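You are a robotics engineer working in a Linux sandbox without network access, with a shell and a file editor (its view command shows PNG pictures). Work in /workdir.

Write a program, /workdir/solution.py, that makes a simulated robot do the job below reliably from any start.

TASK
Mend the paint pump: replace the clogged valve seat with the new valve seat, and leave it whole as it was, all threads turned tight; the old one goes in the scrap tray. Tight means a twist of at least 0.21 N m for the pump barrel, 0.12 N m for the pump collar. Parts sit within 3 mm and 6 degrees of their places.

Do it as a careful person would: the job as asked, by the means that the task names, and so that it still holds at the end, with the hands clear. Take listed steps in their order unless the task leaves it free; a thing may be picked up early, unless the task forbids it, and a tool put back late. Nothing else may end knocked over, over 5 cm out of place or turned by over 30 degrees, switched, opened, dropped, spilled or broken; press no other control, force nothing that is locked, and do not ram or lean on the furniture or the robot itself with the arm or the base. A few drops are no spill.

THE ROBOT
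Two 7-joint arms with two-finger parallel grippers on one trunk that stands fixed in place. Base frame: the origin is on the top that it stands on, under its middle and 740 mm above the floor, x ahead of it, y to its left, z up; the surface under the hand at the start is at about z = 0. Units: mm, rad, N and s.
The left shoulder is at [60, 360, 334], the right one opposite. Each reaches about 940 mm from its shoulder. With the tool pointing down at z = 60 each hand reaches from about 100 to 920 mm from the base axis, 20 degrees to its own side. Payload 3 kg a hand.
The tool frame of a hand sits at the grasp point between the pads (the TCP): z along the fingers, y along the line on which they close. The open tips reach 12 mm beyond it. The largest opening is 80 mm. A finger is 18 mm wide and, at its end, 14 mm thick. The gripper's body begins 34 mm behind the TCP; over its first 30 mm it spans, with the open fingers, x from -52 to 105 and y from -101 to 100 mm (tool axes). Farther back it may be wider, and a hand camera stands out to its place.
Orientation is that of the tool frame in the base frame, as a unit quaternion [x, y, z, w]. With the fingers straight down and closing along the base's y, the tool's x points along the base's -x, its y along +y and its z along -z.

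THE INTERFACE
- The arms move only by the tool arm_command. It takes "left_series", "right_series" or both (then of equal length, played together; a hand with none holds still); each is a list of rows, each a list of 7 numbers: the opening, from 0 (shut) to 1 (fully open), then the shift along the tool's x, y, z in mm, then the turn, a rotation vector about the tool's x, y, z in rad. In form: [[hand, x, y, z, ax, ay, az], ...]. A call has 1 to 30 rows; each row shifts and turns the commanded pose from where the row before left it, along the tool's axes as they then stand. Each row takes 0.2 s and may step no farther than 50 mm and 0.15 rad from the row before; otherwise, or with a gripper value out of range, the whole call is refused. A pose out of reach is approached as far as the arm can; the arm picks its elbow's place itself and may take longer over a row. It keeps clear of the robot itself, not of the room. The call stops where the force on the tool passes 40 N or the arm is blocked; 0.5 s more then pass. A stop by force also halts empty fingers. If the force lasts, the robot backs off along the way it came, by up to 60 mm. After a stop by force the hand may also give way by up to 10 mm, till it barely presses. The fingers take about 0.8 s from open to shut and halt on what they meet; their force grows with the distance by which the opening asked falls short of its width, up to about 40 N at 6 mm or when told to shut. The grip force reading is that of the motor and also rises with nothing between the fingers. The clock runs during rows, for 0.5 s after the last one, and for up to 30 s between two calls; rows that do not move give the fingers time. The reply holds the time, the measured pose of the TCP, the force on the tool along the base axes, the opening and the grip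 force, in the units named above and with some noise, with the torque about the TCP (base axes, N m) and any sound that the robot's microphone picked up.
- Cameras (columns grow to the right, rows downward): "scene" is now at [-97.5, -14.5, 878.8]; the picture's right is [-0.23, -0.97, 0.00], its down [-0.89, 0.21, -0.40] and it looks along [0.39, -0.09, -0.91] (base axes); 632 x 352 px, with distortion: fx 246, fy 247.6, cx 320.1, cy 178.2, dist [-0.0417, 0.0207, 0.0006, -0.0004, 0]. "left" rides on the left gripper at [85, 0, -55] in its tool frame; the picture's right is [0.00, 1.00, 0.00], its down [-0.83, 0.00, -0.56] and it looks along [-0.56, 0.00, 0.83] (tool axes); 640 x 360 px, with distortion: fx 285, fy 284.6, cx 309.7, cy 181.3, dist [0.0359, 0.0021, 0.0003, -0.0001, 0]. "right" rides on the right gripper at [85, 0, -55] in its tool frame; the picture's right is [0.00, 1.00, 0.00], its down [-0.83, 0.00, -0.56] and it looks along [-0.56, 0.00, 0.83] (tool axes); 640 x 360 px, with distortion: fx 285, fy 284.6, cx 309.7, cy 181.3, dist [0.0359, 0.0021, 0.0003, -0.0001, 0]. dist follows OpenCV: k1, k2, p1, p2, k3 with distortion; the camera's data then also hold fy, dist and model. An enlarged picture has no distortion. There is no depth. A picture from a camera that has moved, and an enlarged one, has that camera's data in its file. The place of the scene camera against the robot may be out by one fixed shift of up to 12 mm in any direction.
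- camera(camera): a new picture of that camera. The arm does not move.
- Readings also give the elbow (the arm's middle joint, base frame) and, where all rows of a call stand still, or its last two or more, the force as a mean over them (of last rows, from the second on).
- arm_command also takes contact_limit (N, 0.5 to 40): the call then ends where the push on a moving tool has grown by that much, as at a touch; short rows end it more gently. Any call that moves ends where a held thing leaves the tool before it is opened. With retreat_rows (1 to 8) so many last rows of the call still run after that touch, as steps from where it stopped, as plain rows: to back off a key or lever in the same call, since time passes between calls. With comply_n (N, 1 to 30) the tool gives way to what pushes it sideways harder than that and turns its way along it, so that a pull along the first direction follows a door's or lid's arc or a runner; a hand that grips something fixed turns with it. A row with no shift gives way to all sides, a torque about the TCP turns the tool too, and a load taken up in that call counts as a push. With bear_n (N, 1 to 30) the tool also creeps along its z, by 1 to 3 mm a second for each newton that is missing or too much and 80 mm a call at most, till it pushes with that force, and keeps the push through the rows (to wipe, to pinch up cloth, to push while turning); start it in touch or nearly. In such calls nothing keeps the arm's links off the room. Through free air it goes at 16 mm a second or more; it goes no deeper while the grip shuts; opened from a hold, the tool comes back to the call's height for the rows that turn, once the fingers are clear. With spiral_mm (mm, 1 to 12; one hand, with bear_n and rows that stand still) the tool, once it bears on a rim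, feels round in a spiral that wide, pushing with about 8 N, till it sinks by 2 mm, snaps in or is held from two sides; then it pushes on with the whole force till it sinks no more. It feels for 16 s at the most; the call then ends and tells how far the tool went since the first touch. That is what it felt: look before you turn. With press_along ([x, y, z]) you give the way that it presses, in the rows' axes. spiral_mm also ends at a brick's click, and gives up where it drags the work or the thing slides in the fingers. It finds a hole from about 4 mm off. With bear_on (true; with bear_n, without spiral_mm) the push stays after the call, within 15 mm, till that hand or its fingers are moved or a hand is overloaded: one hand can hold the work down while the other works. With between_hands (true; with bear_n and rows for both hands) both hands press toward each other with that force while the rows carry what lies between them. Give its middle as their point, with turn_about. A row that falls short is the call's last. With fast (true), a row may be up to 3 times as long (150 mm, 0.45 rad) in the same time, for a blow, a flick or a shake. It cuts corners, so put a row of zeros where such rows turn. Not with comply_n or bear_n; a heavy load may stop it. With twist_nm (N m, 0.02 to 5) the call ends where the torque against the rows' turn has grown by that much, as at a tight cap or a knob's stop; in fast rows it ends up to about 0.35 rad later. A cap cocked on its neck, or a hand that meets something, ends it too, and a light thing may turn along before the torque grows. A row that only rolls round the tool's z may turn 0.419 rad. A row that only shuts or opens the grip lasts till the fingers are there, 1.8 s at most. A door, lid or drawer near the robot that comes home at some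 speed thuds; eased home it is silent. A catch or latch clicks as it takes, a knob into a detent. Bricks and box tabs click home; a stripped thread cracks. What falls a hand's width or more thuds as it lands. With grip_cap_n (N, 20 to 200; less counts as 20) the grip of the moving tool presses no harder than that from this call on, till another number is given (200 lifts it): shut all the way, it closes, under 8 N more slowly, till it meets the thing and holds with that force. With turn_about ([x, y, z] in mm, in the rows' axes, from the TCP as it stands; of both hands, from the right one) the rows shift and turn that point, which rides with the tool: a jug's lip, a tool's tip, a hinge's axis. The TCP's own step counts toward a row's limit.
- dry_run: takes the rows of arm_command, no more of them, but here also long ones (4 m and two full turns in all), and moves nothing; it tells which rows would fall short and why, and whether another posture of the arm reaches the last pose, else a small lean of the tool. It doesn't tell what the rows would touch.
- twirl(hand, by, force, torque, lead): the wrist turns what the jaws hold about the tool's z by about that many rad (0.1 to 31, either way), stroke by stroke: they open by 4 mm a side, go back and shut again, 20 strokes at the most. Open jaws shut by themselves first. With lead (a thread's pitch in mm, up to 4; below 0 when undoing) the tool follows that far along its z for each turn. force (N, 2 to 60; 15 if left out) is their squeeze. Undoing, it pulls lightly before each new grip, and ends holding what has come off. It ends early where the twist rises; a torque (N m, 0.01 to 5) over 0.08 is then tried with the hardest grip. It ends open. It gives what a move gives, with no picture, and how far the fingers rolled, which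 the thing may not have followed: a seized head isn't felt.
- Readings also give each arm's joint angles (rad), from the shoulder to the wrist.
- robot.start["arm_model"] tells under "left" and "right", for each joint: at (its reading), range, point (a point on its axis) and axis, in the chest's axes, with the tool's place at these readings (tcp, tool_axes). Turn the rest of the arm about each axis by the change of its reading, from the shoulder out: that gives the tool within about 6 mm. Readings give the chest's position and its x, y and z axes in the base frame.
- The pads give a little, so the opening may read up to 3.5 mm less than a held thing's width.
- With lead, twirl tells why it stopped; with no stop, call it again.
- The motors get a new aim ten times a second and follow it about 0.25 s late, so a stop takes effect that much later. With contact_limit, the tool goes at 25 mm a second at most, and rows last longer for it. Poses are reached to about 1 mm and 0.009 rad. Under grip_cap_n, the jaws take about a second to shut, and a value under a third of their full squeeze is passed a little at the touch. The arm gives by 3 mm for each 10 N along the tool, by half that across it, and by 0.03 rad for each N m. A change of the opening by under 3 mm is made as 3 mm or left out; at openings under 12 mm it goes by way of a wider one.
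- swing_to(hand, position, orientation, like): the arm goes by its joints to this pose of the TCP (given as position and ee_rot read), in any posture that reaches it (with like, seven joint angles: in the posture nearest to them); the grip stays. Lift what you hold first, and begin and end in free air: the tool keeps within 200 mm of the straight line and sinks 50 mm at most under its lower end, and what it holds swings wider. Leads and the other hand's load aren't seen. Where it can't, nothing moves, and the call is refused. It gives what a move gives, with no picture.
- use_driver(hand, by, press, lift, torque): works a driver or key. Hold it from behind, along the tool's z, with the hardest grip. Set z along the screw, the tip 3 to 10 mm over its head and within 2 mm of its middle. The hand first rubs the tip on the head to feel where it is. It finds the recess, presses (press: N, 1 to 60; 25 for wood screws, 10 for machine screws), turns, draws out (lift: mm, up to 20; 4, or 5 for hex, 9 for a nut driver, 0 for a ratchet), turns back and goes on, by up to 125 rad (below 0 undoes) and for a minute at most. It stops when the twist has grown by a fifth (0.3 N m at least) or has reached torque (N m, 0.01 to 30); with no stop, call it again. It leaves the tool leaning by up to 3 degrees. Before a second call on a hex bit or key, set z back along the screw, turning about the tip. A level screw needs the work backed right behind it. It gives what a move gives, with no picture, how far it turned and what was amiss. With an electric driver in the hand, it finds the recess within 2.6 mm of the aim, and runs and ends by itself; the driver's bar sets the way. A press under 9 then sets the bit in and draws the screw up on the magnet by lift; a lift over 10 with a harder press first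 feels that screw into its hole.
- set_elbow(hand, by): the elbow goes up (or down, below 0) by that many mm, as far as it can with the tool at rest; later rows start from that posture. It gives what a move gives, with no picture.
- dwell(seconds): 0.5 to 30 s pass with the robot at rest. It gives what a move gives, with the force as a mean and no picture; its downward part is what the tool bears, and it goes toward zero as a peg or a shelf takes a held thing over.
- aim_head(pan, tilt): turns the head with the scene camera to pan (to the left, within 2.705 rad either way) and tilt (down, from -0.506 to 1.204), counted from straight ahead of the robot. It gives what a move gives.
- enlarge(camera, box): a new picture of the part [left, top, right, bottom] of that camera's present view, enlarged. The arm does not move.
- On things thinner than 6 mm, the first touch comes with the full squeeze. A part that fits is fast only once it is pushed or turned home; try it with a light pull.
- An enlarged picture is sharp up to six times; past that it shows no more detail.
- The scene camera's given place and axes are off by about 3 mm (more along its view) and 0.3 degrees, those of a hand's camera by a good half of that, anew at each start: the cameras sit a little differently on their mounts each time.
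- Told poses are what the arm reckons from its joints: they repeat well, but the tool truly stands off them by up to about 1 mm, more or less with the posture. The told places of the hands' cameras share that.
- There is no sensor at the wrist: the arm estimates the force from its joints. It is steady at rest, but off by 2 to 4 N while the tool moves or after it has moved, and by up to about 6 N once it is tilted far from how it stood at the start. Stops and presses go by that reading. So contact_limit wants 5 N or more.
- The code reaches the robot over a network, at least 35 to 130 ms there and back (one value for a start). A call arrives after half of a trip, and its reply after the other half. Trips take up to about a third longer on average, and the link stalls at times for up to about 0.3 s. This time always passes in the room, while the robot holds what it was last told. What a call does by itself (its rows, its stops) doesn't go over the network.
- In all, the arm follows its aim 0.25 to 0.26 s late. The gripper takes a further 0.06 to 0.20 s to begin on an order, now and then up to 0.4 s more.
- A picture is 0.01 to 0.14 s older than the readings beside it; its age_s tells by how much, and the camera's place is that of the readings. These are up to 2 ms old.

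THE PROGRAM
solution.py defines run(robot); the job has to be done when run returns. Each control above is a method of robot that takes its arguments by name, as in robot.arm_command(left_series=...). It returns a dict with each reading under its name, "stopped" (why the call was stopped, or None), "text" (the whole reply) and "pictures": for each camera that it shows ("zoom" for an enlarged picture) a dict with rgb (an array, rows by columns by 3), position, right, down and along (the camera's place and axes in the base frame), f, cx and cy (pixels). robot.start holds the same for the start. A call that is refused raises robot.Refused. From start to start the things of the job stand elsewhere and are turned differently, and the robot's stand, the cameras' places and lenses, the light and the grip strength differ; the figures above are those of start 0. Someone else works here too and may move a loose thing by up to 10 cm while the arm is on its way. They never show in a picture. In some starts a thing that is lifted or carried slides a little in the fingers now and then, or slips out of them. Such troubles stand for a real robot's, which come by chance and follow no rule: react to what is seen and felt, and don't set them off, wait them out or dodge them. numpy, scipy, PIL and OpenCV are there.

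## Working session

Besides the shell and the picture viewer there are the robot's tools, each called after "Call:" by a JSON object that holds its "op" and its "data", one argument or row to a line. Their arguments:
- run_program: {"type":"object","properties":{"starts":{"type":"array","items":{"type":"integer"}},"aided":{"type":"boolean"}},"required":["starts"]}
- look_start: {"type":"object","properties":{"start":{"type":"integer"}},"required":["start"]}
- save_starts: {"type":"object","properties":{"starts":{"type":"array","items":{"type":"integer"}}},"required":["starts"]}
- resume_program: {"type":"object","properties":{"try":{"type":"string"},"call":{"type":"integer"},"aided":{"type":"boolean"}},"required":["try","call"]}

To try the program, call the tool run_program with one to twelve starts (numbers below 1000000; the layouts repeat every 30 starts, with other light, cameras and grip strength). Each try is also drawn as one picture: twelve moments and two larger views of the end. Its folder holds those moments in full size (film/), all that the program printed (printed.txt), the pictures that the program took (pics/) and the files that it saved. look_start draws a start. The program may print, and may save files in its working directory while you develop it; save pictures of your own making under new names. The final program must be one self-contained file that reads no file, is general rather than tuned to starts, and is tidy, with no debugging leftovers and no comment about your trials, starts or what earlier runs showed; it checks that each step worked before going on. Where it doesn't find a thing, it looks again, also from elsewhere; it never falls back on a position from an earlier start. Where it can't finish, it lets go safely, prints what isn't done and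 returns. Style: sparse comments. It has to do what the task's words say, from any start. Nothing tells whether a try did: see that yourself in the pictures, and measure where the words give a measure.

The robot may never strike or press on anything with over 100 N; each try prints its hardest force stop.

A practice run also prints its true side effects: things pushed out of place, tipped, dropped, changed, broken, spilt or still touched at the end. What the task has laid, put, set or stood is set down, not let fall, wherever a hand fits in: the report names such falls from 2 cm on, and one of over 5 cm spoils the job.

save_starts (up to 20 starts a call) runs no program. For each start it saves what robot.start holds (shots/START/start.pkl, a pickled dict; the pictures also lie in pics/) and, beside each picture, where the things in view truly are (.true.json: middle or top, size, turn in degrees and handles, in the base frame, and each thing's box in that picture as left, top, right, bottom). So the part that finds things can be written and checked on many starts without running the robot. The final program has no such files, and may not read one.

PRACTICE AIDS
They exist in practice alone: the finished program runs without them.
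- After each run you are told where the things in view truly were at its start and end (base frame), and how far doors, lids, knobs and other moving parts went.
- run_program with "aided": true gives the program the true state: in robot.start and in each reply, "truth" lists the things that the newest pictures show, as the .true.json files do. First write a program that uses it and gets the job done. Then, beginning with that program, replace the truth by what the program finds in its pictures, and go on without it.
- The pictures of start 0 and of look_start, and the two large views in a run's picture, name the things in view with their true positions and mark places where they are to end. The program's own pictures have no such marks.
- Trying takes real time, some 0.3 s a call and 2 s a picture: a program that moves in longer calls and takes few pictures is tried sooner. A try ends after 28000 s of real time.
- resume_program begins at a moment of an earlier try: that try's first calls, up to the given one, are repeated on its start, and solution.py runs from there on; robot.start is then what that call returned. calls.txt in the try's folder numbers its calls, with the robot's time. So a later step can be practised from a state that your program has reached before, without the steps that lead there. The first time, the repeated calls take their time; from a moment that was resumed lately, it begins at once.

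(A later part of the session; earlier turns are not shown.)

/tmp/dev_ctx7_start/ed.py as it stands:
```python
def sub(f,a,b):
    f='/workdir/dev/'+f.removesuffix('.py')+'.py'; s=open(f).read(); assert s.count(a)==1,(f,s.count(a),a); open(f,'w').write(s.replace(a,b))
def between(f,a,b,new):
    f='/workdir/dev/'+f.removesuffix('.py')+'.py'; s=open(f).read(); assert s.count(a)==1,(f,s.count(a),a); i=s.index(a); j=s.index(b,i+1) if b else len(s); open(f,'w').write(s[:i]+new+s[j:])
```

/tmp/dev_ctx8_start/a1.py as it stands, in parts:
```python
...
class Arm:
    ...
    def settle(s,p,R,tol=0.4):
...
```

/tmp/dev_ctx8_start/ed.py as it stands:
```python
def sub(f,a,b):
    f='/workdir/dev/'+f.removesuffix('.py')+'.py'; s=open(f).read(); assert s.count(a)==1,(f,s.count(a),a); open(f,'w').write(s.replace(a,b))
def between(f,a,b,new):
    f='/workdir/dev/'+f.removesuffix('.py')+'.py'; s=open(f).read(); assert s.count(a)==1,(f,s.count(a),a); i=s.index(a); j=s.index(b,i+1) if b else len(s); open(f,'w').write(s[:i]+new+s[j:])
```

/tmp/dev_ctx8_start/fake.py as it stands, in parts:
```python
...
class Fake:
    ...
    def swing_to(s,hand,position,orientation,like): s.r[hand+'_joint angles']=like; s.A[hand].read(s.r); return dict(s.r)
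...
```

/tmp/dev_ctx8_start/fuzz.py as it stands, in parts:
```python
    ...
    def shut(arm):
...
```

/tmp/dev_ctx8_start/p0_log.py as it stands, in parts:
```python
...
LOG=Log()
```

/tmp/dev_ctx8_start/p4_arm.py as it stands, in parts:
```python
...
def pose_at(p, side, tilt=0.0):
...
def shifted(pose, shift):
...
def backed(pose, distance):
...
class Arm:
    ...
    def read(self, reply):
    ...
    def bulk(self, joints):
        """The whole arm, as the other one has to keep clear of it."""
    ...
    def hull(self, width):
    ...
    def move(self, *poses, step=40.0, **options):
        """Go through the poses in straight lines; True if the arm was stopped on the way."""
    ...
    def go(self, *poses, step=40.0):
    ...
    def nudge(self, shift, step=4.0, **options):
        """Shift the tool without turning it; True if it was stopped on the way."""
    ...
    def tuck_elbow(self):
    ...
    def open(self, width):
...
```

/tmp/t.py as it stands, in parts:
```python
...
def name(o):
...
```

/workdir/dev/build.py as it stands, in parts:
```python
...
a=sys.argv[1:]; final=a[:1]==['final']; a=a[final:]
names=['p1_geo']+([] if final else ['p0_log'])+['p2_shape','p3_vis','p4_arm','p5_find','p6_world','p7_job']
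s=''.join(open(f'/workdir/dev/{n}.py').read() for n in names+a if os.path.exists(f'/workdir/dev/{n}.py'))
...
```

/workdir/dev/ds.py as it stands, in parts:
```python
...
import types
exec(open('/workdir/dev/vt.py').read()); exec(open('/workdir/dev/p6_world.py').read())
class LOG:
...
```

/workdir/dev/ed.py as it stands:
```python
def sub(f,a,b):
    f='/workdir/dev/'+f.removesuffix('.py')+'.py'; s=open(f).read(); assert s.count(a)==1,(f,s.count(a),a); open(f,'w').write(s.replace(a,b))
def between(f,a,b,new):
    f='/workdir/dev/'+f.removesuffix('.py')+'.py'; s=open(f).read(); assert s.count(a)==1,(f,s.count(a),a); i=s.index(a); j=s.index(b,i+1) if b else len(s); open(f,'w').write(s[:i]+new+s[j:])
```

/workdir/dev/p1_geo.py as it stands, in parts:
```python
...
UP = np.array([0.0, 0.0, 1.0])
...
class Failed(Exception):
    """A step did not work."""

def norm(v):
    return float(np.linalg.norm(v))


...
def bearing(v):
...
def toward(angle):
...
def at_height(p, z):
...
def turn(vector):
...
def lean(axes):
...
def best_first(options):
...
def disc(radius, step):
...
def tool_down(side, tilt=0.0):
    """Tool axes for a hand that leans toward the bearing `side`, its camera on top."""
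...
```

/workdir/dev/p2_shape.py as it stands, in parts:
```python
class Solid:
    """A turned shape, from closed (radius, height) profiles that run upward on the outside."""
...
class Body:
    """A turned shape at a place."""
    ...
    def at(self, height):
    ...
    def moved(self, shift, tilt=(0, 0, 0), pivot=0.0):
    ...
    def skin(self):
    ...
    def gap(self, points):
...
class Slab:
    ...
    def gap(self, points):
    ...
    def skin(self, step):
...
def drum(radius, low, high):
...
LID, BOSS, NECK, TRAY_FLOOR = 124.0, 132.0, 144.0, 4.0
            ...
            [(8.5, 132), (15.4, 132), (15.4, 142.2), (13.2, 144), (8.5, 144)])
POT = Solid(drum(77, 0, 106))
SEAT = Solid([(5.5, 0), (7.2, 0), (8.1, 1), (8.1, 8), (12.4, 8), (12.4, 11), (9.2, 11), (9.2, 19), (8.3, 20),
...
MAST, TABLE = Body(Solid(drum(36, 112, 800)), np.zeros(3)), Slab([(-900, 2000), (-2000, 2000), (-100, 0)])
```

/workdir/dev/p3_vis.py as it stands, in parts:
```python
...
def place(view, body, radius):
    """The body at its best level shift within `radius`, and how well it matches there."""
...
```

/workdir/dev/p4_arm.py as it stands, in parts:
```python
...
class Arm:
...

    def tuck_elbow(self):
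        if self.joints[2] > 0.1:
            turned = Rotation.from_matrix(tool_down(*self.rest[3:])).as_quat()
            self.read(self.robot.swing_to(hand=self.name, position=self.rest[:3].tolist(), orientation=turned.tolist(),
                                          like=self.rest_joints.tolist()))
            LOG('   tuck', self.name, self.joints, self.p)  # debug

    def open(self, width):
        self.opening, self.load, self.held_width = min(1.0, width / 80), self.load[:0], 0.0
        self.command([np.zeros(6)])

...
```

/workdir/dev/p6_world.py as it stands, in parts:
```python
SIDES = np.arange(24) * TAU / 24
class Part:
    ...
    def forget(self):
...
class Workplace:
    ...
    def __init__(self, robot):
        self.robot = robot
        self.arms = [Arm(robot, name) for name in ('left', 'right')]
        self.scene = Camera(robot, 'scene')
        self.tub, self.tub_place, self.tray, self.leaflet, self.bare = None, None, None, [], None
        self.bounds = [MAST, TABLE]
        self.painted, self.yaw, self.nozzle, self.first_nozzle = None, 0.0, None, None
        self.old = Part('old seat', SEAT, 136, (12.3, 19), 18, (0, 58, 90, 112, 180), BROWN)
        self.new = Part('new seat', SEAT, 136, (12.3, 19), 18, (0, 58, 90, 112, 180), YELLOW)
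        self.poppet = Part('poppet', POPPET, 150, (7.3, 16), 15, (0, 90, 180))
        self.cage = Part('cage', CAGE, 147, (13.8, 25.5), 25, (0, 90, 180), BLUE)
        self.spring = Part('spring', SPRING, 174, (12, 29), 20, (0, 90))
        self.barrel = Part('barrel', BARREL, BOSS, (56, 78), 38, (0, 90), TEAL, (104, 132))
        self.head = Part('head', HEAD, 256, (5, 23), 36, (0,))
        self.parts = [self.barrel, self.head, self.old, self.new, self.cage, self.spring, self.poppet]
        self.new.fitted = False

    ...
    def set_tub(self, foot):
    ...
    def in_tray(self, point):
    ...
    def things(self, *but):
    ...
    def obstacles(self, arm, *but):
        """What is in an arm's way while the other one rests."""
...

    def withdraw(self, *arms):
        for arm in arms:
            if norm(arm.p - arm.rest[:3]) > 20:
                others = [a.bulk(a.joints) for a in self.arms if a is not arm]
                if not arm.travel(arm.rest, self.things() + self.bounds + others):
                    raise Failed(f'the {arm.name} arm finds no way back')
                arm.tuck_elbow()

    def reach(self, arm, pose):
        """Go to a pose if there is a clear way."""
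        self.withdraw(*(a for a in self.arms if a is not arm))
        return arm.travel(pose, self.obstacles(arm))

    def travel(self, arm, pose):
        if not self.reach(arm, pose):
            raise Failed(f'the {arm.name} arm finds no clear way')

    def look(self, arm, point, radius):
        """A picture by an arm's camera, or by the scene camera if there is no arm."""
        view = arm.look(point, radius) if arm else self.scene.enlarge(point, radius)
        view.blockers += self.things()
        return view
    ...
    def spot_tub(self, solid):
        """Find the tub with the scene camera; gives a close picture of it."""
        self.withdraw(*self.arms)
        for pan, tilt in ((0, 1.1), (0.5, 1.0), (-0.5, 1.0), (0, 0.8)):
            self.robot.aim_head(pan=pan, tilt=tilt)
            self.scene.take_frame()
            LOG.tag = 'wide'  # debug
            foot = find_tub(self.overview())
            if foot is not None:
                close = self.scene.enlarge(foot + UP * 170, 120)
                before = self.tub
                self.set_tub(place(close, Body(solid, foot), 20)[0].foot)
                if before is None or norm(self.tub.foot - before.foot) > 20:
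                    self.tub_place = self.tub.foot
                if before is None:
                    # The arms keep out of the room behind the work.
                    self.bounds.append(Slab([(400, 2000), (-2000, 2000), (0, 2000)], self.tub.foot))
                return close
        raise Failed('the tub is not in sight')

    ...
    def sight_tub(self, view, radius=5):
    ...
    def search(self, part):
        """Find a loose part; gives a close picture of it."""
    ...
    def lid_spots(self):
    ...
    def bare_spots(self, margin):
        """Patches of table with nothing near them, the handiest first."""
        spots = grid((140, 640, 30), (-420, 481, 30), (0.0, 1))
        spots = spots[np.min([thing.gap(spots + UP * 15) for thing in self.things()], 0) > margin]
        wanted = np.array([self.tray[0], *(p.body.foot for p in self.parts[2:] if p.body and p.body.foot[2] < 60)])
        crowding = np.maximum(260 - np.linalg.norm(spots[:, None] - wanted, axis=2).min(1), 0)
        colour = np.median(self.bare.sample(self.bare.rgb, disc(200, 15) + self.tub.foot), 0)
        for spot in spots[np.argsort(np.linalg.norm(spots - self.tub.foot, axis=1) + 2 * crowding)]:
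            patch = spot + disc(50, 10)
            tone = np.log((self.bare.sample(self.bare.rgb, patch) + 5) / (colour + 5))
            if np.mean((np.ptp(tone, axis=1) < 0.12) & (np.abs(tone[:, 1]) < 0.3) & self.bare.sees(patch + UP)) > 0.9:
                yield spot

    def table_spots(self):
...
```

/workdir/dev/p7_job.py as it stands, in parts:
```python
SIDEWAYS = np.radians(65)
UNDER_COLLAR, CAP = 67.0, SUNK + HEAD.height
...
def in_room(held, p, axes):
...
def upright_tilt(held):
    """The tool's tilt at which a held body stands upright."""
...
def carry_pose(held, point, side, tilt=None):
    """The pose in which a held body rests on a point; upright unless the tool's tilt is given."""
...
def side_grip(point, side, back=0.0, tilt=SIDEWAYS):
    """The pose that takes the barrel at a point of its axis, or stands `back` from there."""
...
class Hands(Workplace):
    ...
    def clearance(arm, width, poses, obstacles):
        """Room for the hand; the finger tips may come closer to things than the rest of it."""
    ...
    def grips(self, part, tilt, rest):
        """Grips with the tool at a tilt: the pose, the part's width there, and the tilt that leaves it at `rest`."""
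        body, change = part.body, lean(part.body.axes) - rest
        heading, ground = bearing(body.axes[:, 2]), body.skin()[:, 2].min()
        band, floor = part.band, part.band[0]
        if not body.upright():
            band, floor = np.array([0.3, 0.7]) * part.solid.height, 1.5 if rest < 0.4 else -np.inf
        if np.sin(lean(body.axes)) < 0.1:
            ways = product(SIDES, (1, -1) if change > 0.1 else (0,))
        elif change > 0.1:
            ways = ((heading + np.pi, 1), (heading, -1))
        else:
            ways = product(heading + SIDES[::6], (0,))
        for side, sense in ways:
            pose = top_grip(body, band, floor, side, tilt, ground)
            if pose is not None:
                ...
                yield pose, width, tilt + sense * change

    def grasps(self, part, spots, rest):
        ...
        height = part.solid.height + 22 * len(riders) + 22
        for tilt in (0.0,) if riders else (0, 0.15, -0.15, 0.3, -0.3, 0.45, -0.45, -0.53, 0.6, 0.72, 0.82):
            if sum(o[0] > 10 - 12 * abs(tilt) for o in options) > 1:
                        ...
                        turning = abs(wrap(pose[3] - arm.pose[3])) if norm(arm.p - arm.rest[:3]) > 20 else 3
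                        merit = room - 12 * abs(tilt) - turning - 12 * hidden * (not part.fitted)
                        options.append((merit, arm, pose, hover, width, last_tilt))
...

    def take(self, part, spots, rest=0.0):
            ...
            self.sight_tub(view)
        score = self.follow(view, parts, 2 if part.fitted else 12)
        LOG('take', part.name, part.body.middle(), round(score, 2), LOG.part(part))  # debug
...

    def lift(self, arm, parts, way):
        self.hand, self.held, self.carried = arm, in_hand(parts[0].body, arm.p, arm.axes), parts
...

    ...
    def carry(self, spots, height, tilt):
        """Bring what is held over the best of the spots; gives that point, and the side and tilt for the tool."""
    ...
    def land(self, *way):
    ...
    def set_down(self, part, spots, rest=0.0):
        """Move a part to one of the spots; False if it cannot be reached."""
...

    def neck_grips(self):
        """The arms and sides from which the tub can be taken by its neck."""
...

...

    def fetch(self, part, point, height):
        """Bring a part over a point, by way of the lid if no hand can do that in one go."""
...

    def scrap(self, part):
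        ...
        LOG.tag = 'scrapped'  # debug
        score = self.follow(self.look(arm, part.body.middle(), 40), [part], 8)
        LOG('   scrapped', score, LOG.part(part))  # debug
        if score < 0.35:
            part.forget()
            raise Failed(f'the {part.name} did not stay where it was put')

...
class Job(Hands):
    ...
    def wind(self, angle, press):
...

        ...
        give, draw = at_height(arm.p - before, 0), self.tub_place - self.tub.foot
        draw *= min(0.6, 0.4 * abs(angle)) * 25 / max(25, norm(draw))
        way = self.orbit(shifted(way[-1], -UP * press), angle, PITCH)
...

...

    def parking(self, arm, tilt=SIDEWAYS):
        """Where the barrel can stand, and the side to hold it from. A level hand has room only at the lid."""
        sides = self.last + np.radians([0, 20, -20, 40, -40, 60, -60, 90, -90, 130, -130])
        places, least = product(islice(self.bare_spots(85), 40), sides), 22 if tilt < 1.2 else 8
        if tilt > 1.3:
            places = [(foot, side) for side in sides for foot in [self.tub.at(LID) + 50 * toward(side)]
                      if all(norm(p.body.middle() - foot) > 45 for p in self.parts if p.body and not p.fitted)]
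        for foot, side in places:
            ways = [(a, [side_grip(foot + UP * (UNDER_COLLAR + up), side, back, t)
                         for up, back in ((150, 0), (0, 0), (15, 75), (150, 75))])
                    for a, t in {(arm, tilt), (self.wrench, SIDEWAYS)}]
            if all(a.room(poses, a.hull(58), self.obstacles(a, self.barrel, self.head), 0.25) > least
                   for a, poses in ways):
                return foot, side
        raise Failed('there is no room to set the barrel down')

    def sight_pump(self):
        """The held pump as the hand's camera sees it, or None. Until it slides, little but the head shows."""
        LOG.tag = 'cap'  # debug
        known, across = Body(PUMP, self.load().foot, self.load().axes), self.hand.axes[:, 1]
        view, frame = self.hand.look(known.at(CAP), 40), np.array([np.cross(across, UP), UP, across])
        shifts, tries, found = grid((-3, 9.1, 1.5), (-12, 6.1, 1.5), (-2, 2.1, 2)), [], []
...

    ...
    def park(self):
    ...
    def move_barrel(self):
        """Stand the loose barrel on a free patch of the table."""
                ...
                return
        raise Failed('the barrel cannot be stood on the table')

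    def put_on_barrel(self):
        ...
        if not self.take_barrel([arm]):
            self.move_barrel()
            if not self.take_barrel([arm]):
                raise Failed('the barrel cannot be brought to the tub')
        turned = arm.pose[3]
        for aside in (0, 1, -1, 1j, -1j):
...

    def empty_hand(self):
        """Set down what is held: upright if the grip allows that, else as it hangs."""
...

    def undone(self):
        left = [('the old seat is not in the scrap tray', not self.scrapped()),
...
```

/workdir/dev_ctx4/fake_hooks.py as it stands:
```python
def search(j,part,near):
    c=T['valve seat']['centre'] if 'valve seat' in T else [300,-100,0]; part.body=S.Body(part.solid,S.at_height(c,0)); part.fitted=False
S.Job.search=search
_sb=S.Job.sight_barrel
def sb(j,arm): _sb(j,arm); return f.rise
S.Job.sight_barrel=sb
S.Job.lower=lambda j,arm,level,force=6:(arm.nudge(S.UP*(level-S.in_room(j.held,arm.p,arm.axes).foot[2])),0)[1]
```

```bash
cd /workdir && (OMP_NUM_THREADS=1 python3 /tmp/v6.py old poppet spring > /tmp/v6.out 2>&1 &) ; cat dev/fake.py | head -150; cat dev/fuzz.py; cat dev/x30.py
```

```text
"""Kinematic stand-in with stubbed vision, to catch crashes and planning failures. usage: fake.py starts..."""
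import pickle,json,sys,numpy as np,time,importlib.util,os,traceback
from scipy.spatial.transform import Rotation as Rot
from multiprocessing import Pool
spec=importlib.util.spec_from_file_location('sol','/workdir/solution.py'); S=importlib.util.module_from_spec(spec); spec.loader.exec_module(S)
class Fake:
    class Refused(Exception): pass
    def __init__(s,n):
        s.start=pickle.load(open(f'/workdir/shots/{n}/start.pkl','rb')); s.T={t['name']:t for c in ('left','right','scene') for t in json.load(open(f'/workdir/shots/{n}/pics/000_{c}.true.json'))['things']}
        s.r=dict(s.start); s.r['text']=''; s.n=0; s.A={}; s.A={k:S.Arm(s,k) for k in ('left','right')}; s.rise=0; s.w={}; s.yaw=0; s.home=False
    def arm_command(s,**kw):
        for side in ('left','right'):
          if side+'_series' not in kw: continue
          rows=kw[side+'_series']; a=s.A[side]; assert len(rows)<=30
          p,R,q=a.p,a.axes,a.joints; s0=a.pose[3]
          for w in rows:
            assert np.linalg.norm(w[1:4])<=50 and np.linalg.norm(w[4:])<=.15,w
            p=p+R@np.array(w[1:4]); R=R@Rot.from_rotvec(w[4:]).as_matrix()
            s.r.update({side+'_position':p.tolist(),side+'_ee_rot':Rot.from_matrix(R).as_quat().tolist()}); a.read(s.r)
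            q2=a.solve(a.pose,q,0)
            if q2 is None: print('no ik',side,a.pose)
            else: q=q2
            if not w[0] and s.w.get(side)==38 and S.norm((p-s.job.tub.foot)[:2])<8 and p[2]<228: r=s.rise+S.wrap(a.pose[3]-s0)*3/S.TAU; s.yaw+=min(r,0)*S.TAU/3 if not (s.home and r>0) else r*S.TAU/3; s.home|=r<-1e-3; s.rise=0 if s.home else float(np.clip(r,0,9.5))
            s0=a.pose[3]
          if rows[-1][0]: s.w.pop(side,0)
          elif side not in s.w: s.w[side]=min((S.norm(t.body.at(np.mean(t.band))-p),t.width) for t in s.job.parts if t.body)[1]
          s.r.update({side+'_grip_width':s.w.get(side,rows[-1][0]*80),side+'_joint angles':q.tolist()}); a.read(s.r)
        s.n+=1; s.r['time_s']+=.2*len(rows)+.6
        return dict(s.r)
    def pic(s,camera):
        p=dict(s.start['pictures'][camera])
        if camera in s.A:
            a=s.A[camera]; L=a.camera.frame; p.update(position=a.p+a.axes@L.eye,right=a.axes@L.axes[:,0],down=a.axes@L.axes[:,1],along=a.axes@L.axes[:,2])
        return p
    def camera(s,camera): return dict(pictures={camera:s.pic(camera)})
    def enlarge(s,camera,box): return dict(pictures={'zoom':s.pic(camera)})
    def dry_run(s,**kw): assert all(len(v)<=30 for v in kw.values()); return dict(text='every row is in reach')
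    def swing_to(s,hand,position,orientation,like): s.r[hand+'_joint angles']=like; s.A[hand].read(s.r); return dict(s.r)
    def aim_head(s,**kw): return dict(s.r)
    def dwell(s,**kw): s.r['time_s']+=.6; return dict(s.r)
def one(n):
    os.makedirs(f'/tmp/fake/{n}',exist_ok=True); os.chdir(f'/tmp/fake/{n}')
    for f in ('log.txt','shots.pkl'):
        if os.path.exists(f): os.remove(f)
    f=Fake(n); t=time.time(); T=f.T
    S.LOG.shot=lambda *a:None
    S.find_tub=lambda v:S.at_height((T.get('paint tub') or T['pump barrel'])['centre'],0)
    hl=np.radians(T['leaflet']['yaw']+90); S.find_leaflet=lambda v:(S.at_height(T['leaflet']['centre'],0)-96.5*S.toward(hl),hl)
    tr=T.get('pump scrap') or T['scrap tray']; S.find_tray=lambda v:(S.at_height(tr.get('centre') or tr['top'],0),np.radians(tr['yaw']))
    S.nozzle_heading=lambda v,h:getattr(f.job,'nozzle',None) or -np.pi/2
    S.fit=lambda scene,spread,r=0:(list(scene(np.zeros(len(spread)))),np.zeros(len(spread)))[1]
    S.View.match=lambda v,b,shifts=np.zeros((1,3)),slack=0:.8-.001*np.linalg.norm(shifts,axis=1)-.01*abs(np.sin(S.lean(b.axes)))
    S.Job.likeness=lambda j,v,p,b:.8
    exec(open('/workdir/dev/fake_hooks.py').read(),dict(S=S,f=f,T=T,np=np))
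    _i=S.Job.__init__; S.Job.__init__=lambda j,r:(_i(j,r),setattr(f,'job',j))[0]
    try: S.run(f); out='ok'
    except Exception as e: out='ERR '+' | '.join(l.strip() for l in traceback.format_exc().split('\n')[-12:] if l.strip() and not set(l.strip())<=set('~^'))[-200:]
    return f"{n} {out} calls {f.n} sim {f.r['time_s']:.0f} cpu {time.time()-t:.0f} "+' '.join(' '.join(l[12:].split()).replace('.','').replace('[0 0 0]','')[:150] for l in open('log.txt') if 'PLAN' in l or 'TROUBLE' in l)
if __name__=='__main__':
    with Pool(min(os.cpu_count(),10),maxtasksperchild=1) as P:
        for o in P.imap(one,map(int,sys.argv[1:])): print(o,flush=True)
"""Planner fuzz: one loose part at a random place/pose -> insert. usage: fuzz.py mode seed0 n   (mode: up | any)"""
import sys,os,time,traceback,numpy as np
sys.path.insert(0,'/workdir/dev')
import fake; from fake import S,Fake
from multiprocessing import Pool
def setup(n,rng):
    f=Fake(n); T=f.T; S.LOG.shot=lambda *a:None
    S.fit=lambda scene,spread,r=0:np.zeros(len(spread))
    S.View.match=lambda v,b,shifts=np.zeros((1,3)),slack=0:.8-.001*np.linalg.norm(shifts,axis=1)-.01*abs(np.sin(S.lean(b.axes)))
    S.Job.likeness=lambda j,v,p,b:.8
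    exec(open('/workdir/dev/fake_hooks.py').read(),dict(S=S,f=f,T=T,np=np))
    S.place=lambda v,b,r:(b.moved([*rng.normal(0,.4,2),0]) if b.solid is not S.TUB else b,.8)
    j=f.job=S.Job(f); j.withdraw(*j.arms) if 0 else 0
    j.set_tub(S.at_height((T.get('paint tub') or T['pump barrel'])['centre'],0)); j.tub_place=j.tub.foot
    j.bounds.append(S.Slab([(400,2000),(-2000,2000),(0,2000)],j.tub.foot))
    hl=np.radians(T['leaflet']['yaw']+90); j.leaflet=S.leaflet_slabs(S.at_height(T['leaflet']['centre'],0)-96.5*S.toward(hl),hl)
    tr=T.get('pump scrap') or T['scrap tray']; j.tray=(S.at_height(tr.get('centre') or tr['top'],0),np.radians(tr['yaw']))
    j.nozzle=j.first_nozzle=-np.pi/2
    j.withdraw(*j.arms)
    j.new.body=S.Body(S.SEAT,S.at_height(T['valve seat']['centre'] if 'valve seat' in T else [88,-7,0],0))
    j.plan_strokes(); foot,_=j.parking(j.wrench); j.barrel.fitted=j.head.fitted=False; j.set_loose_barrel(S.Body(S.BARREL,foot))
    for p in j.parts[2:]: p.fitted=False
    a=rng.uniform(0,6.3); j.cage.body=S.Body(S.CAGE,j.tub.at(124)+54*S.toward(a)); j.spring.body=S.Body(S.SPRING,j.cage.body.at(27))
    j.poppet.body=S.Body(S.POPPET,j.tub.at(124)+54*S.toward(a+2.4)); j.old.body=S.Body(S.SEAT,S.at_height(j.tray[0],4))
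    cmd=f.arm_command
    def noisy(**kw):
        for k in kw:
            if k.endswith('_series') and np.abs(np.array(kw[k])[:,1:]).sum()>1e-6 and np.linalg.norm(kw[k][-1][1:4])<48:
                kw[k]=[list(r) for r in kw[k]]; kw[k][-1][1:4]=list(np.array(kw[k][-1][1:4])+rng.normal(0,.35,3))
        return cmd(**kw)
    f.arm_command=noisy
    def shut(arm):
        arm.opening=0.0; w=max(arm.width-14.5,9); f.w[arm.name]=w; arm.command([np.zeros(6)]); return w
    S.Arm.shut=shut
    def lower(j,level,past,force):
        j.hand.nudge(S.UP*(level-j.load().skin()[:,2].min())); return 0
    S.Job.lower=lower
    def rel(j,body,way,_r=S.Job.release):
        p=j.carried[0]; _r(j,body,way); f.last=(p,p.body)
    S.Job.release=rel
    def search(j,part):
        b=f.last[1]; t=min(part.tilts,key=lambda t:abs(t-S.lean(b.axes))); piv=np.mean(part.mark)
        part.body=S.resting(part.solid,piv,j.ground(b.at(piv)),t,S.bearing(b.axes[:,2])); j.withdraw(*j.arms)
    S.Job.search=search
    return f,j
def one(a):
    mode,seed=a; rng=np.random.default_rng(seed); n=seed%20
    os.makedirs(f'/tmp/fuzz/{seed}',exist_ok=True); os.chdir(f'/tmp/fuzz/{seed}'); open('log.txt','w').close(); t=time.time()
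    if mode=='s2': n=2
    f,j=setup(n,rng); part=j.new if mode!='any' else [j.new,j.poppet,j.cage,j.spring][seed//20%4]
    for p in (j.new,j.poppet,j.cage,j.spring):
        if p is part: break
        j.fit_in(p)
    if part is j.cage: j.spring.body=S.Body(S.SPRING,j.cage.body.foot)
    c=j.new.body.foot if part is j.new and mode!='any' else j.tub.foot; part.body=None
    while True:
        p=c+rng.uniform(0,100 if mode=='up' else 260)*S.toward(rng.uniform(0,6.3)); 
        if mode=='s2': p=np.array([107,-32,0.]); break
        p=j.ground(p); r=S.norm((p-j.tub.foot)[:2])
        if p[0]>40 and (min(o.gap((p+S.UP*(12 if p[2]<60 else 24))[None])[0] for o in j.things() if p[2]<60 or o is not j.tub)>16) and (38<r<68 or r>95): break
    tilt=rng.choice(part.tilts) if mode=='any' else 0
    part.body=S.resting(part.solid,np.mean(part.mark),p,tilt,rng.uniform(0,6.3))
    head=f'{seed} L{n} {part.name[:3]} {p.round()} t{np.degrees(tilt):.0f}'
    open('log.txt','w').close()
    try:
        out=''
        for k in range(4):
            try:
                if k: j.withdraw(*j.arms); j.empty_hand(); j.find_lost(); j.plan_strokes()
                j.insert(part); out+='ok'; break
            except S.Failed as e: out+='('+str(e)[-22:]+') '
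        else: out='FAIL '+out
    except Exception as e: out='ERR '+' | '.join(l.strip() for l in traceback.format_exc().split('\n')[-8:] if l.strip() and not set(l.strip())<=set('~^'))[-300:]
    return f"{head} {out} cpu {time.time()-t:.0f} "+' '.join(' '.join(l[16:].split()).replace('.','') for l in open('log.txt') if 'PLAN' in l or 'WHY' in l)
if __name__=='__main__':
    m,s0,n=sys.argv[1],int(sys.argv[2]),int(sys.argv[3])
    with Pool(2,maxtasksperchild=1) as P:
        for o in P.imap(one,[(m,s) for s in range(s0,s0+n)]): print(o,flush=True)


# practice only: lets parts fall, to exercise the recovery
class Inject:
    P_SMALL, P_SWING, P_PUMP, MOST = 0.45, 0.3, 0.0, 3
    def __init__(s, robot):
        s.rng = np.random.default_rng(int(abs(sum(robot.start['left_position']) + sum(robot.start['right_position'])) * 10) + 1)
        s.left, s.kind, s.count, s.swings = None, None, 0, 0

def run(robot):
    job, inj = Job(robot), Inject(robot)
    lift, command = Job.lift, Arm.command
    def lift2(j, arm, parts, way):
        inj.left, u = None, inj.rng.uniform()
        if parts[0] is j.barrel:
            inj.kind = 'drop' if u < inj.P_PUMP and inj.count < inj.MOST else 'swing' if u > 1 - inj.P_SWING and not inj.swings else None
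        else:
            inj.kind = 'drop' if u < inj.P_SMALL and inj.count < inj.MOST and parts[0].name not in inj.__dict__ else None
        if inj.kind: inj.left = int(inj.rng.integers(5, 24)); inj.name = parts[0].name
        lift(j, arm, parts, way)
    def command2(arm, rows, **options):
        if inj.left is not None and job.hand is arm and arm.held_width:
            if options: inj.left = None
            elif inj.left >= len(rows) - 1: inj.left = max(inj.left - len(rows), 0)
            else:
                k, inj.left = inj.left, None
                wide = (arm.width + (14 if inj.kind == 'drop' else 4.2)) / 80
                rows = list(rows[:k + 3]) + [np.zeros(6)] * max(0, k + 3 - len(rows)) if inj.kind == 'drop' else rows
                series = [[wide if k <= i < k + (3 if inj.kind == 'drop' else 2) else 0.0, *map(float, r)] for i, r in enumerate(rows)][:30]
                arm.read(arm.robot.arm_command(**{arm.name + '_series': series}))
                LOG('INJECT', inj.kind, inj.name, arm.p.round())
                if inj.kind == 'drop': inj.count += 1; inj.__dict__[inj.name] = 1
                else: inj.swings += 1
                rows = [np.zeros(6)]
        return command(arm, rows, **options)
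    Job.lift, Arm.command = lift2, command2
    def stop(j):
        print('barrel set on; stopping here'); raise SystemExit
    Job.tighten = stop
    with suppress(SystemExit):
        job.run()
    print([' '.join(l.split()[1:])[:60] for l in open('log.txt') if 'INJECT' in l or 'TROUBLE' in l])
```

```bash
cd /workdir && cat dev/fuzzp.py dev/fake_hooks.py; sleep 420; cat /tmp/v6.out
```

```text
"""pump fuzz: swing | lie  seed0 n"""
import sys; sys.path.insert(0,'/workdir/dev')
from fuzz import *
def one(a):
    mode,seed=a; rng=np.random.default_rng(seed); n=seed%20
    os.makedirs(f'/tmp/fuzz/{seed}',exist_ok=True); os.chdir(f'/tmp/fuzz/{seed}'); t=time.time()
    f,j=setup(n,rng); j.fit_in(j.new,j.poppet,j.cage,j.spring); open('log.txt','w').close()
    def shut(arm):
        arm.opening=0.0; f.w[arm.name]=38; arm.command([np.zeros(6)]); return 38
    S.Arm.shut=shut; S.Job.sight_pump=lambda j:S.Body(S.PUMP,j.held.foot,j.held.axes)
    def search(j,part):
        b=f.last[1]; part.body=S.resting(S.BARREL,118,j.ground(b.at(118)),np.pi/2,S.bearing(b.axes[:,2])); j.withdraw(*j.arms)
        class V: pass
        return None
    S.Job.search=search
    def sp(j,v): j.set_loose_barrel(j.barrel.body)
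    S.Job.sight_parked=sp
    head=f'{seed} L{n}'; out=''
    try:
        if mode=='swing':
            j.take_barrel([j.wrench]); arm=j.hand; j.travel(arm,S.carry_pose(j.held,j.tub.at(228),j.last))
            j.held=S.Body(S.BARREL,np.array([-72.,0,-1]),np.array([[0,0,1.],[0,1,0],[-1,0,0]])); j.cap=j.held.at(S.CAP)
            arm.load=S.Body(S.PUMP,j.held.foot,j.held.axes).skin(); head+=f' t{np.degrees(S.upright_tilt(j.held)):.0f}'
            j.park(); j.move_barrel(); out='ok'
        else:
            j.barrel.body=j.head.body=None
            while True:
                p=j.tub.foot+rng.uniform(90,260)*S.toward(rng.uniform(-.6,2.6)); b=S.resting(S.BARREL,60,p,np.pi/2,rng.uniform(0,6.3))
                if min(o.gap(S.Body(S.PUMP,b.foot,b.axes).skin()).min() for o in j.things())>3: break
            j.set_loose_barrel(b); head+=f' {(p-j.tub.foot)[:2].round()} h{np.degrees(S.bearing(b.axes[:,2])):.0f}'
            for k in range(3):
                try:
                    if k: j.withdraw(*j.arms); j.empty_hand(); j.find_lost()
                    j.move_barrel(); out+='ok'; break
                except S.Failed as e: out+='('+str(e)[-22:]+') '
            else: out='FAIL '+out
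    except S.Failed as e: out='FAIL '+str(e)
    except Exception as e: out='ERR '+' | '.join(l.strip() for l in traceback.format_exc().split('\n')[-8:] if l.strip() and not set(l.strip())<=set('~^'))[-300:]
    return f"{head} {out} cpu {time.time()-t:.0f} "+' '.join(' '.join(l[12:].split()).replace('.','') for l in open('log.txt') if 'PLAN' in l)
if __name__=='__main__':
    m,s0,n=sys.argv[1],int(sys.argv[2]),int(sys.argv[3])
    with Pool(2,maxtasksperchild=1) as P:
        for o in P.imap(one,[(m,s) for s in range(s0,s0+n)]): print(o,flush=True)
def search(j,part):
    c=T['valve seat']['centre'] if 'valve seat' in T else [88,-7,0]; part.body=S.Body(part.solid,S.at_height(c,0)); part.fitted=False
    j.inspect(part.body.middle(),32,part)
S.Job.search=search
S.on_axis=lambda v,b,r,p:(b.moved(S.UP*(f.rise if b.solid is S.BARREL else 0)),.8)
S.lid_turn=lambda a,b:f.yaw
S.Job.lower=lambda j,level,past,force:(j.hand.nudge(S.UP*(level-j.load().foot[2])),0)[1]
S.Job.bare_spots0=S.Job.bare_spots
class Bare:
    rgb=None
    def sample(s,im,p): return np.full((len(p),3),100.)
    def sees(s,p): return np.ones(len(p),bool)
def bs(j,m): j.bare=Bare(); return j.bare_spots0(m)
S.Job.bare_spots=bs
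_m=S.View.mask
S.View.mask=lambda v,c:np.ones(v.rgb.shape[:2],np.float32) if c is S.RED else _m(v,c)
S.Arm.centre_fingers=lambda a:None
S.nozzle_heading=lambda v,h:getattr(f.job,'nozzle',None) or -np.pi/2+f.yaw+(0.1 if f.job.tight and not hasattr(f,'once') and not setattr(f,'once',1) else 0)
```

```bash
cd /workdir && cat > /tmp/e6.py <<'E'
exec(open('/workdir/dev/ed.py').read())
sub('p2_shape','POT = Solid(drum(77, 0, 106))','POT = Solid(drum(71, 0, 35), drum(74, 35, 70), drum(77, 70, 106))')
# arm
between('p4_arm','    def tuck_elbow(self):','    def open(self','''    def swing_to_rest(self):
        turned = Rotation.from_matrix(tool_down(*self.rest[3:])).as_quat()
        self.read(self.robot.swing_to(hand=self.name, position=self.rest[:3].tolist(), orientation=turned.tolist(),
                                      like=self.rest_joints.tolist()))
        LOG('   tuck', self.name, self.joints, self.p)  # debug

''')
between('p6_world','    def withdraw(self','    def travel(self','''    def withdraw(self, *arms):
        """Bring arms to rest, and their elbows back up if they have strayed."""
        for arm in arms:
            if norm(arm.p - arm.rest[:3]) > 20:
                others = [a.bulk(a.joints) for a in self.arms if a is not arm]
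                there = arm.travel(arm.rest, self.things() + self.bounds + others)
                if not there and arm.nudge(UP * max(450 - arm.p[2], 1), 10, contact_limit=15):
                    raise Failed(f'the {arm.name} arm finds no way back')
                if not there or not -1 < arm.joints[2] < 0.1:
                    arm.swing_to_rest()

    def reach(self, arm, pose):
        """Go to a pose if there is a clear way."""
        self.withdraw(*(a for a in self.arms if a is not arm))
        there = arm.travel(pose, self.obstacles(arm))
        if not there and abs(arm.joints[2]) > 1:
            self.withdraw(arm)
            return arm.travel(pose, self.obstacles(arm))
        return there

''')
sub('p6_world','''if before is None or norm(self.tub.foot - before.foot) > 20:''','''if before is None or norm(self.tub.foot - before.foot) > 20 and not self.tub_lifted:''')
sub('p6_world','''        self.bounds = [MAST, TABLE]''','''        self.bounds, self.tub_lifted = [MAST, TABLE], False''')
sub('p6_world','''        spots = spots[np.min([thing.gap(spots + UP * 15) for thing in self.things()], 0) > margin]''','''        things = self.things() + [Body(POT, self.tub_place)]
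        spots = spots[np.min([thing.gap(spots + UP * 15) for thing in things], 0) > margin + 0]''')
sub('p6_world','> margin + 0]','> margin]')
# grips
sub('p7_job','''            ways = product(heading + SIDES[::6], (0,))''','''            ways = product(heading + SIDES[::2], (0,))''')
sub('p7_job','''-0.53, 0.6, 0.72, 0.82):''','''-0.53, 0.6, 0.72, 0.82, 0.93):''')
sub('p7_job','''                        merit = room - 12 * abs(tilt) - turning - 12 * hidden * (not part.fitted)''','''                        askew = abs(np.prod(part.body.axes[:, 2] @ turn(UP * pose[3])[:, :2]))
                        merit = room - 12 * abs(tilt) - turning - 12 * hidden * (not part.fitted) - 30 * askew''')
between('p7_job','''        score = self.follow(view, parts, 2 if part.fitted else 12)''','''    def lift(self''','''        found = self.follow(view, parts, 2 if part.fitted else 12 if part.colour else 4)
        LOG('take', part.name, part.body.middle(), found, LOG.part(part))  # debug
        pose, hover = (shifted(p, part.body.foot - planned) for p in (pose, hover))
        if found and norm(part.body.foot - planned) < 6 and not arm.move(hover, pose, step=5, contact_limit=12):
            arm.settle(pose)
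            if part.width - 3 < arm.shut() < width + 3:
                LOG.tag = 'gripped ' + part.name; before = part.body.foot  # debug
                self.follow(self.look(arm, part.body.at(10), 30), parts, 2.5)
                LOG('   gripped', (part.body.foot - before) @ arm.axes, arm.width)  # debug
                self.lift(arm, parts, (hover - pose)[:3])
                return last_tilt
        for p in parts:
            p.forget()
        raise Failed(f'the {part.name} is not where it was')

    @staticmethod
    def follow(view, parts, radius):
        """Correct the place of a part, and of what rides on it; False if it is not there."""
        body, score = place(view, parts[0].body, radius)
        shift, found = body.foot - parts[0].body.foot, score > (0.35 if parts[0].colour else 0.22)
        LOG('   follow', shift, round(score, 2))  # debug
        for part in parts if found else ():
            part.body = part.body.moved(shift)
        return found

''')
sub('p7_job','''        score = self.follow(self.look(arm, part.body.middle(), 40), [part], 8)
        LOG('   scrapped', score, LOG.part(part))  # debug
        if score < 0.35:
''','''        if not self.follow(self.look(arm, part.body.middle(), 40), [part], 8):
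''')
between('p7_job','    def neck_grips(self):','    def fetch(self','''    def neck_grips(self, foot):
        """The arms and sides from which the tub can be held by its neck when it stands there."""
        start, grips = self.tub.foot, []
        self.set_tub(foot)
        for arm, side in product(self.arms, SIDES[::2]):
            poses = [pose_at(self.tub.at(NECK + up), side) for up in (50, 5)]
            if self.clearance(arm, 31, poses, self.obstacles(arm)) > -3:
                grips.append((arm, side))
        self.set_tub(start)
        return grips

    def move_tub(self, foot):
        """Lift the tub just off the table and stand it elsewhere; False if that cannot be done."""
        wall = np.vstack([Body(POT, f).skin() for f in np.linspace(self.tub.foot, foot, 8)])
        if any(0 < thing.gap(self.tub.at(LID - 8)[None]) and thing.gap(wall).min() < 2 for thing in self.things()):
            return False
        there = self.neck_grips(foot)
        for arm, side in self.neck_grips(self.tub.foot) if there else ():
            if (arm, side) in there and self.reach(arm, pose_at(self.tub.at(NECK + 50), side)):
                break
        else:
            return False
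        LOG('PLAN tub', arm.name[0], (foot - self.tub.foot)[:2].round()); LOG.tag = 'tub'  # debug
        arm.open(45)
        self.sight_tub(self.look(arm, self.tub.at(NECK), 45))
        pose, way = pose_at(self.tub.at(NECK + 5), side), foot - self.tub.foot
        arm.go(pose, step=5)
        arm.settle(pose, 0.6)
        if abs(arm.shut() - 30) < 4:
            self.tub_lifted = True
            arm.move(*(shifted(pose, shift) for shift in (UP * 7, UP * 7 + way, way)), step=4)
        arm.open(45)
        self.set_tub(at_height(arm.p, 0))
        arm.nudge(UP * 45, 10)
        self.sight_tub(self.look(arm, self.tub.at(NECK), 45))
        return True

    def make_room(self, part):
        """Take the tub away from a part that no hand gets at."""
        def apart(foot):
            return min(np.linalg.norm((part.body.skin() - foot)[:, :2], axis=1).min(), 190)

        if part.body.foot[2] < 60 and apart(self.tub.foot) < 190:
            if self.cage.fitted:
                self.set_aside(self.cage)
            places = [(apart(self.tub_place + way) - 0.2 * norm(way), self.tub_place + way) for way in disc(150, 25)]
            any(self.move_tub(foot) for _, foot in best_first(places) if apart(foot) > apart(self.tub.foot) + 15)

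    def return_tub(self):
        """Clear the table round the tub's place, and bring the tub back there."""
        for part, step in product(self.parts[2:], (self.stand_up, self.set_aside)):
            middle = part.body.middle()
            if middle[2] < 60 and norm(middle - self.tub_place) < 190 and not self.in_tray(middle):
                step(part)
        if self.cage.fitted:
            self.set_aside(self.cage)
        if not self.move_tub(self.tub_place):
            raise Failed('the tub cannot be put back')

    def stand_up(self, part):
        """Put a fallen part on its foot; where one grip will not do, turn it part of the way or move it first."""
        for _ in range(5):
            slant = lean(part.body.axes)
            if slant < 0.1:
                return
            aims = [(rest, self.lid_spots() + self.table_spots()) for rest in (0.0, 0.15)]
            rests = [t + 0.25 for t in part.tilts[1:] if t < slant - 0.5] + [slant - 1.15] * (slant > 2.5)
            aims += product(rests, [self.table_spots()])
            if not any(self.set_down(part, spots, rest) for rest, spots in aims + [(slant, self.table_spots())]):
                break
            part.forget()
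            self.search(part)
        self.make_room(part)
        raise Failed(f'the {part.name} cannot be stood up')

    def set_aside(self, part):
        if not self.set_down(part, self.lid_spots()) and not self.set_down(part, self.table_spots()):
            self.make_room(part)
            raise Failed(f'the {part.name} cannot be reached')

''')
sub('p7_job','''        draw *= min(0.6, 0.4 * abs(angle)) * 25 / max(25, norm(draw))''','''        draw *= min(0.6, 0.4 * abs(angle)) * 6 / max(6, norm(draw))''')
sub('p7_job','''            self.move_barrel()
        for part in (self.cage, self.poppet):''','''            self.move_barrel()
        if not self.barrel.fitted and self.tub_lifted and norm(self.tub.foot - self.tub_place) > 12:
            self.return_tub()
        for part in (self.cage, self.poppet):''')
sub('p7_job','''                return
        raise Failed('the barrel cannot be stood on the table')''','''                return
        self.make_room(self.barrel)
        raise Failed('the barrel cannot be stood on the table')''')
between('p7_job','    def parking(self','    def sight_pump(self','''    def parking(self, arm, tilt=SIDEWAYS):
        """Where the barrel can stand, and the side to hold it from. A level hand has room only at the lid."""
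        def fits(hand, foot, side, slant):
            poses = [side_grip(foot + UP * (UNDER_COLLAR + up), side, back, slant)
                     for up, back in ((150, 0), (0, 0), (15, 75), (150, 75))]
            room = hand.room(poses, hand.hull(58), self.obstacles(hand, self.barrel, self.head), 0.25)
            return room > (22 if tilt < 1.2 else 8)

        turns = np.radians([0, 20, -20, 40, -40, 60, -60, 90, -90, 130, -130])
        sides = turns + (self.last if arm is self.wrench else arm.pose[3])
        places = product(islice(self.bare_spots(85), 60), sides)
        if tilt > 1.3:
            places = [(foot, side) for side in sides for foot in [self.tub.at(LID) + 50 * toward(side)]
                      if all(norm(p.body.middle() - foot) > 45 for p in self.parts if p.body and not p.fitted)]
        for foot, side in places:
            again = [side] if arm is self.wrench or tilt > 1.3 else self.last + turns
            if fits(arm, foot, side, tilt) and any(fits(self.wrench, foot, s, SIDEWAYS) for s in again):
                return foot, side
        raise Failed('there is no room to set the barrel down')

''')
between('p7_job','    def empty_hand(self):','    def undone(self','''    def lay_down_barrel(self):
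        """Lay the held barrel where, and so that, the next grip can stand it up."""
        arm = self.hand
        for spot, side in product(islice(self.bare_spots(130), 0, 60, 4), SIDES[::2]):
            pose = carry_pose(self.held, spot, side, 0.0)
            body = in_room(self.held, pose[:3], tool_down(side))
            grip = side_grip(body.at(UNDER_COLLAR), bearing(body.axes[:, 2]) + np.pi, 0, SIDEWAYS - np.pi / 2)
            if (all(hand.room([backed(p, 80), p], hand.hull(58), self.obstacles(hand)) > 5
                    for hand, p in ((arm, pose), (self.wrench, grip))) and self.reach(arm, backed(pose, 40))):
                return self.land(spot, side, 0.0)
        raise Failed('there is no room to lay the barrel down')

    def empty_hand(self):
        """Set down what is held: upright if the grip allows that, else as it hangs."""
        if self.hand is None:
            return
        upright = upright_tilt(self.held)
        tilt = np.clip(upright, -0.45, 0.72)
        if self.barrel in self.carried:
            with suppress(NoRoom):
                if 0.8 < upright < 1.8:
                    return self.park()
            self.lay_down_barrel()
        elif abs(tilt - upright) > 0.35:
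            self.land(*self.carry(self.table_spots(), 40, 0.0))
        else:
            self.land(*self.carry(self.lid_spots() + self.table_spots(), 40, tilt))
        for part in self.carried:
            part.forget()

''')
sub('p7_job',"raise Failed('there is no room to set the barrel down')","raise NoRoom('there is no room to set the barrel down')")
sub('p1_geo','''def norm(v):''','''class NoRoom(Failed):
    pass


def norm(v):''')
E
python3 /tmp/e6.py; cat /tmp/v6.out
```

```text
(no output)
```

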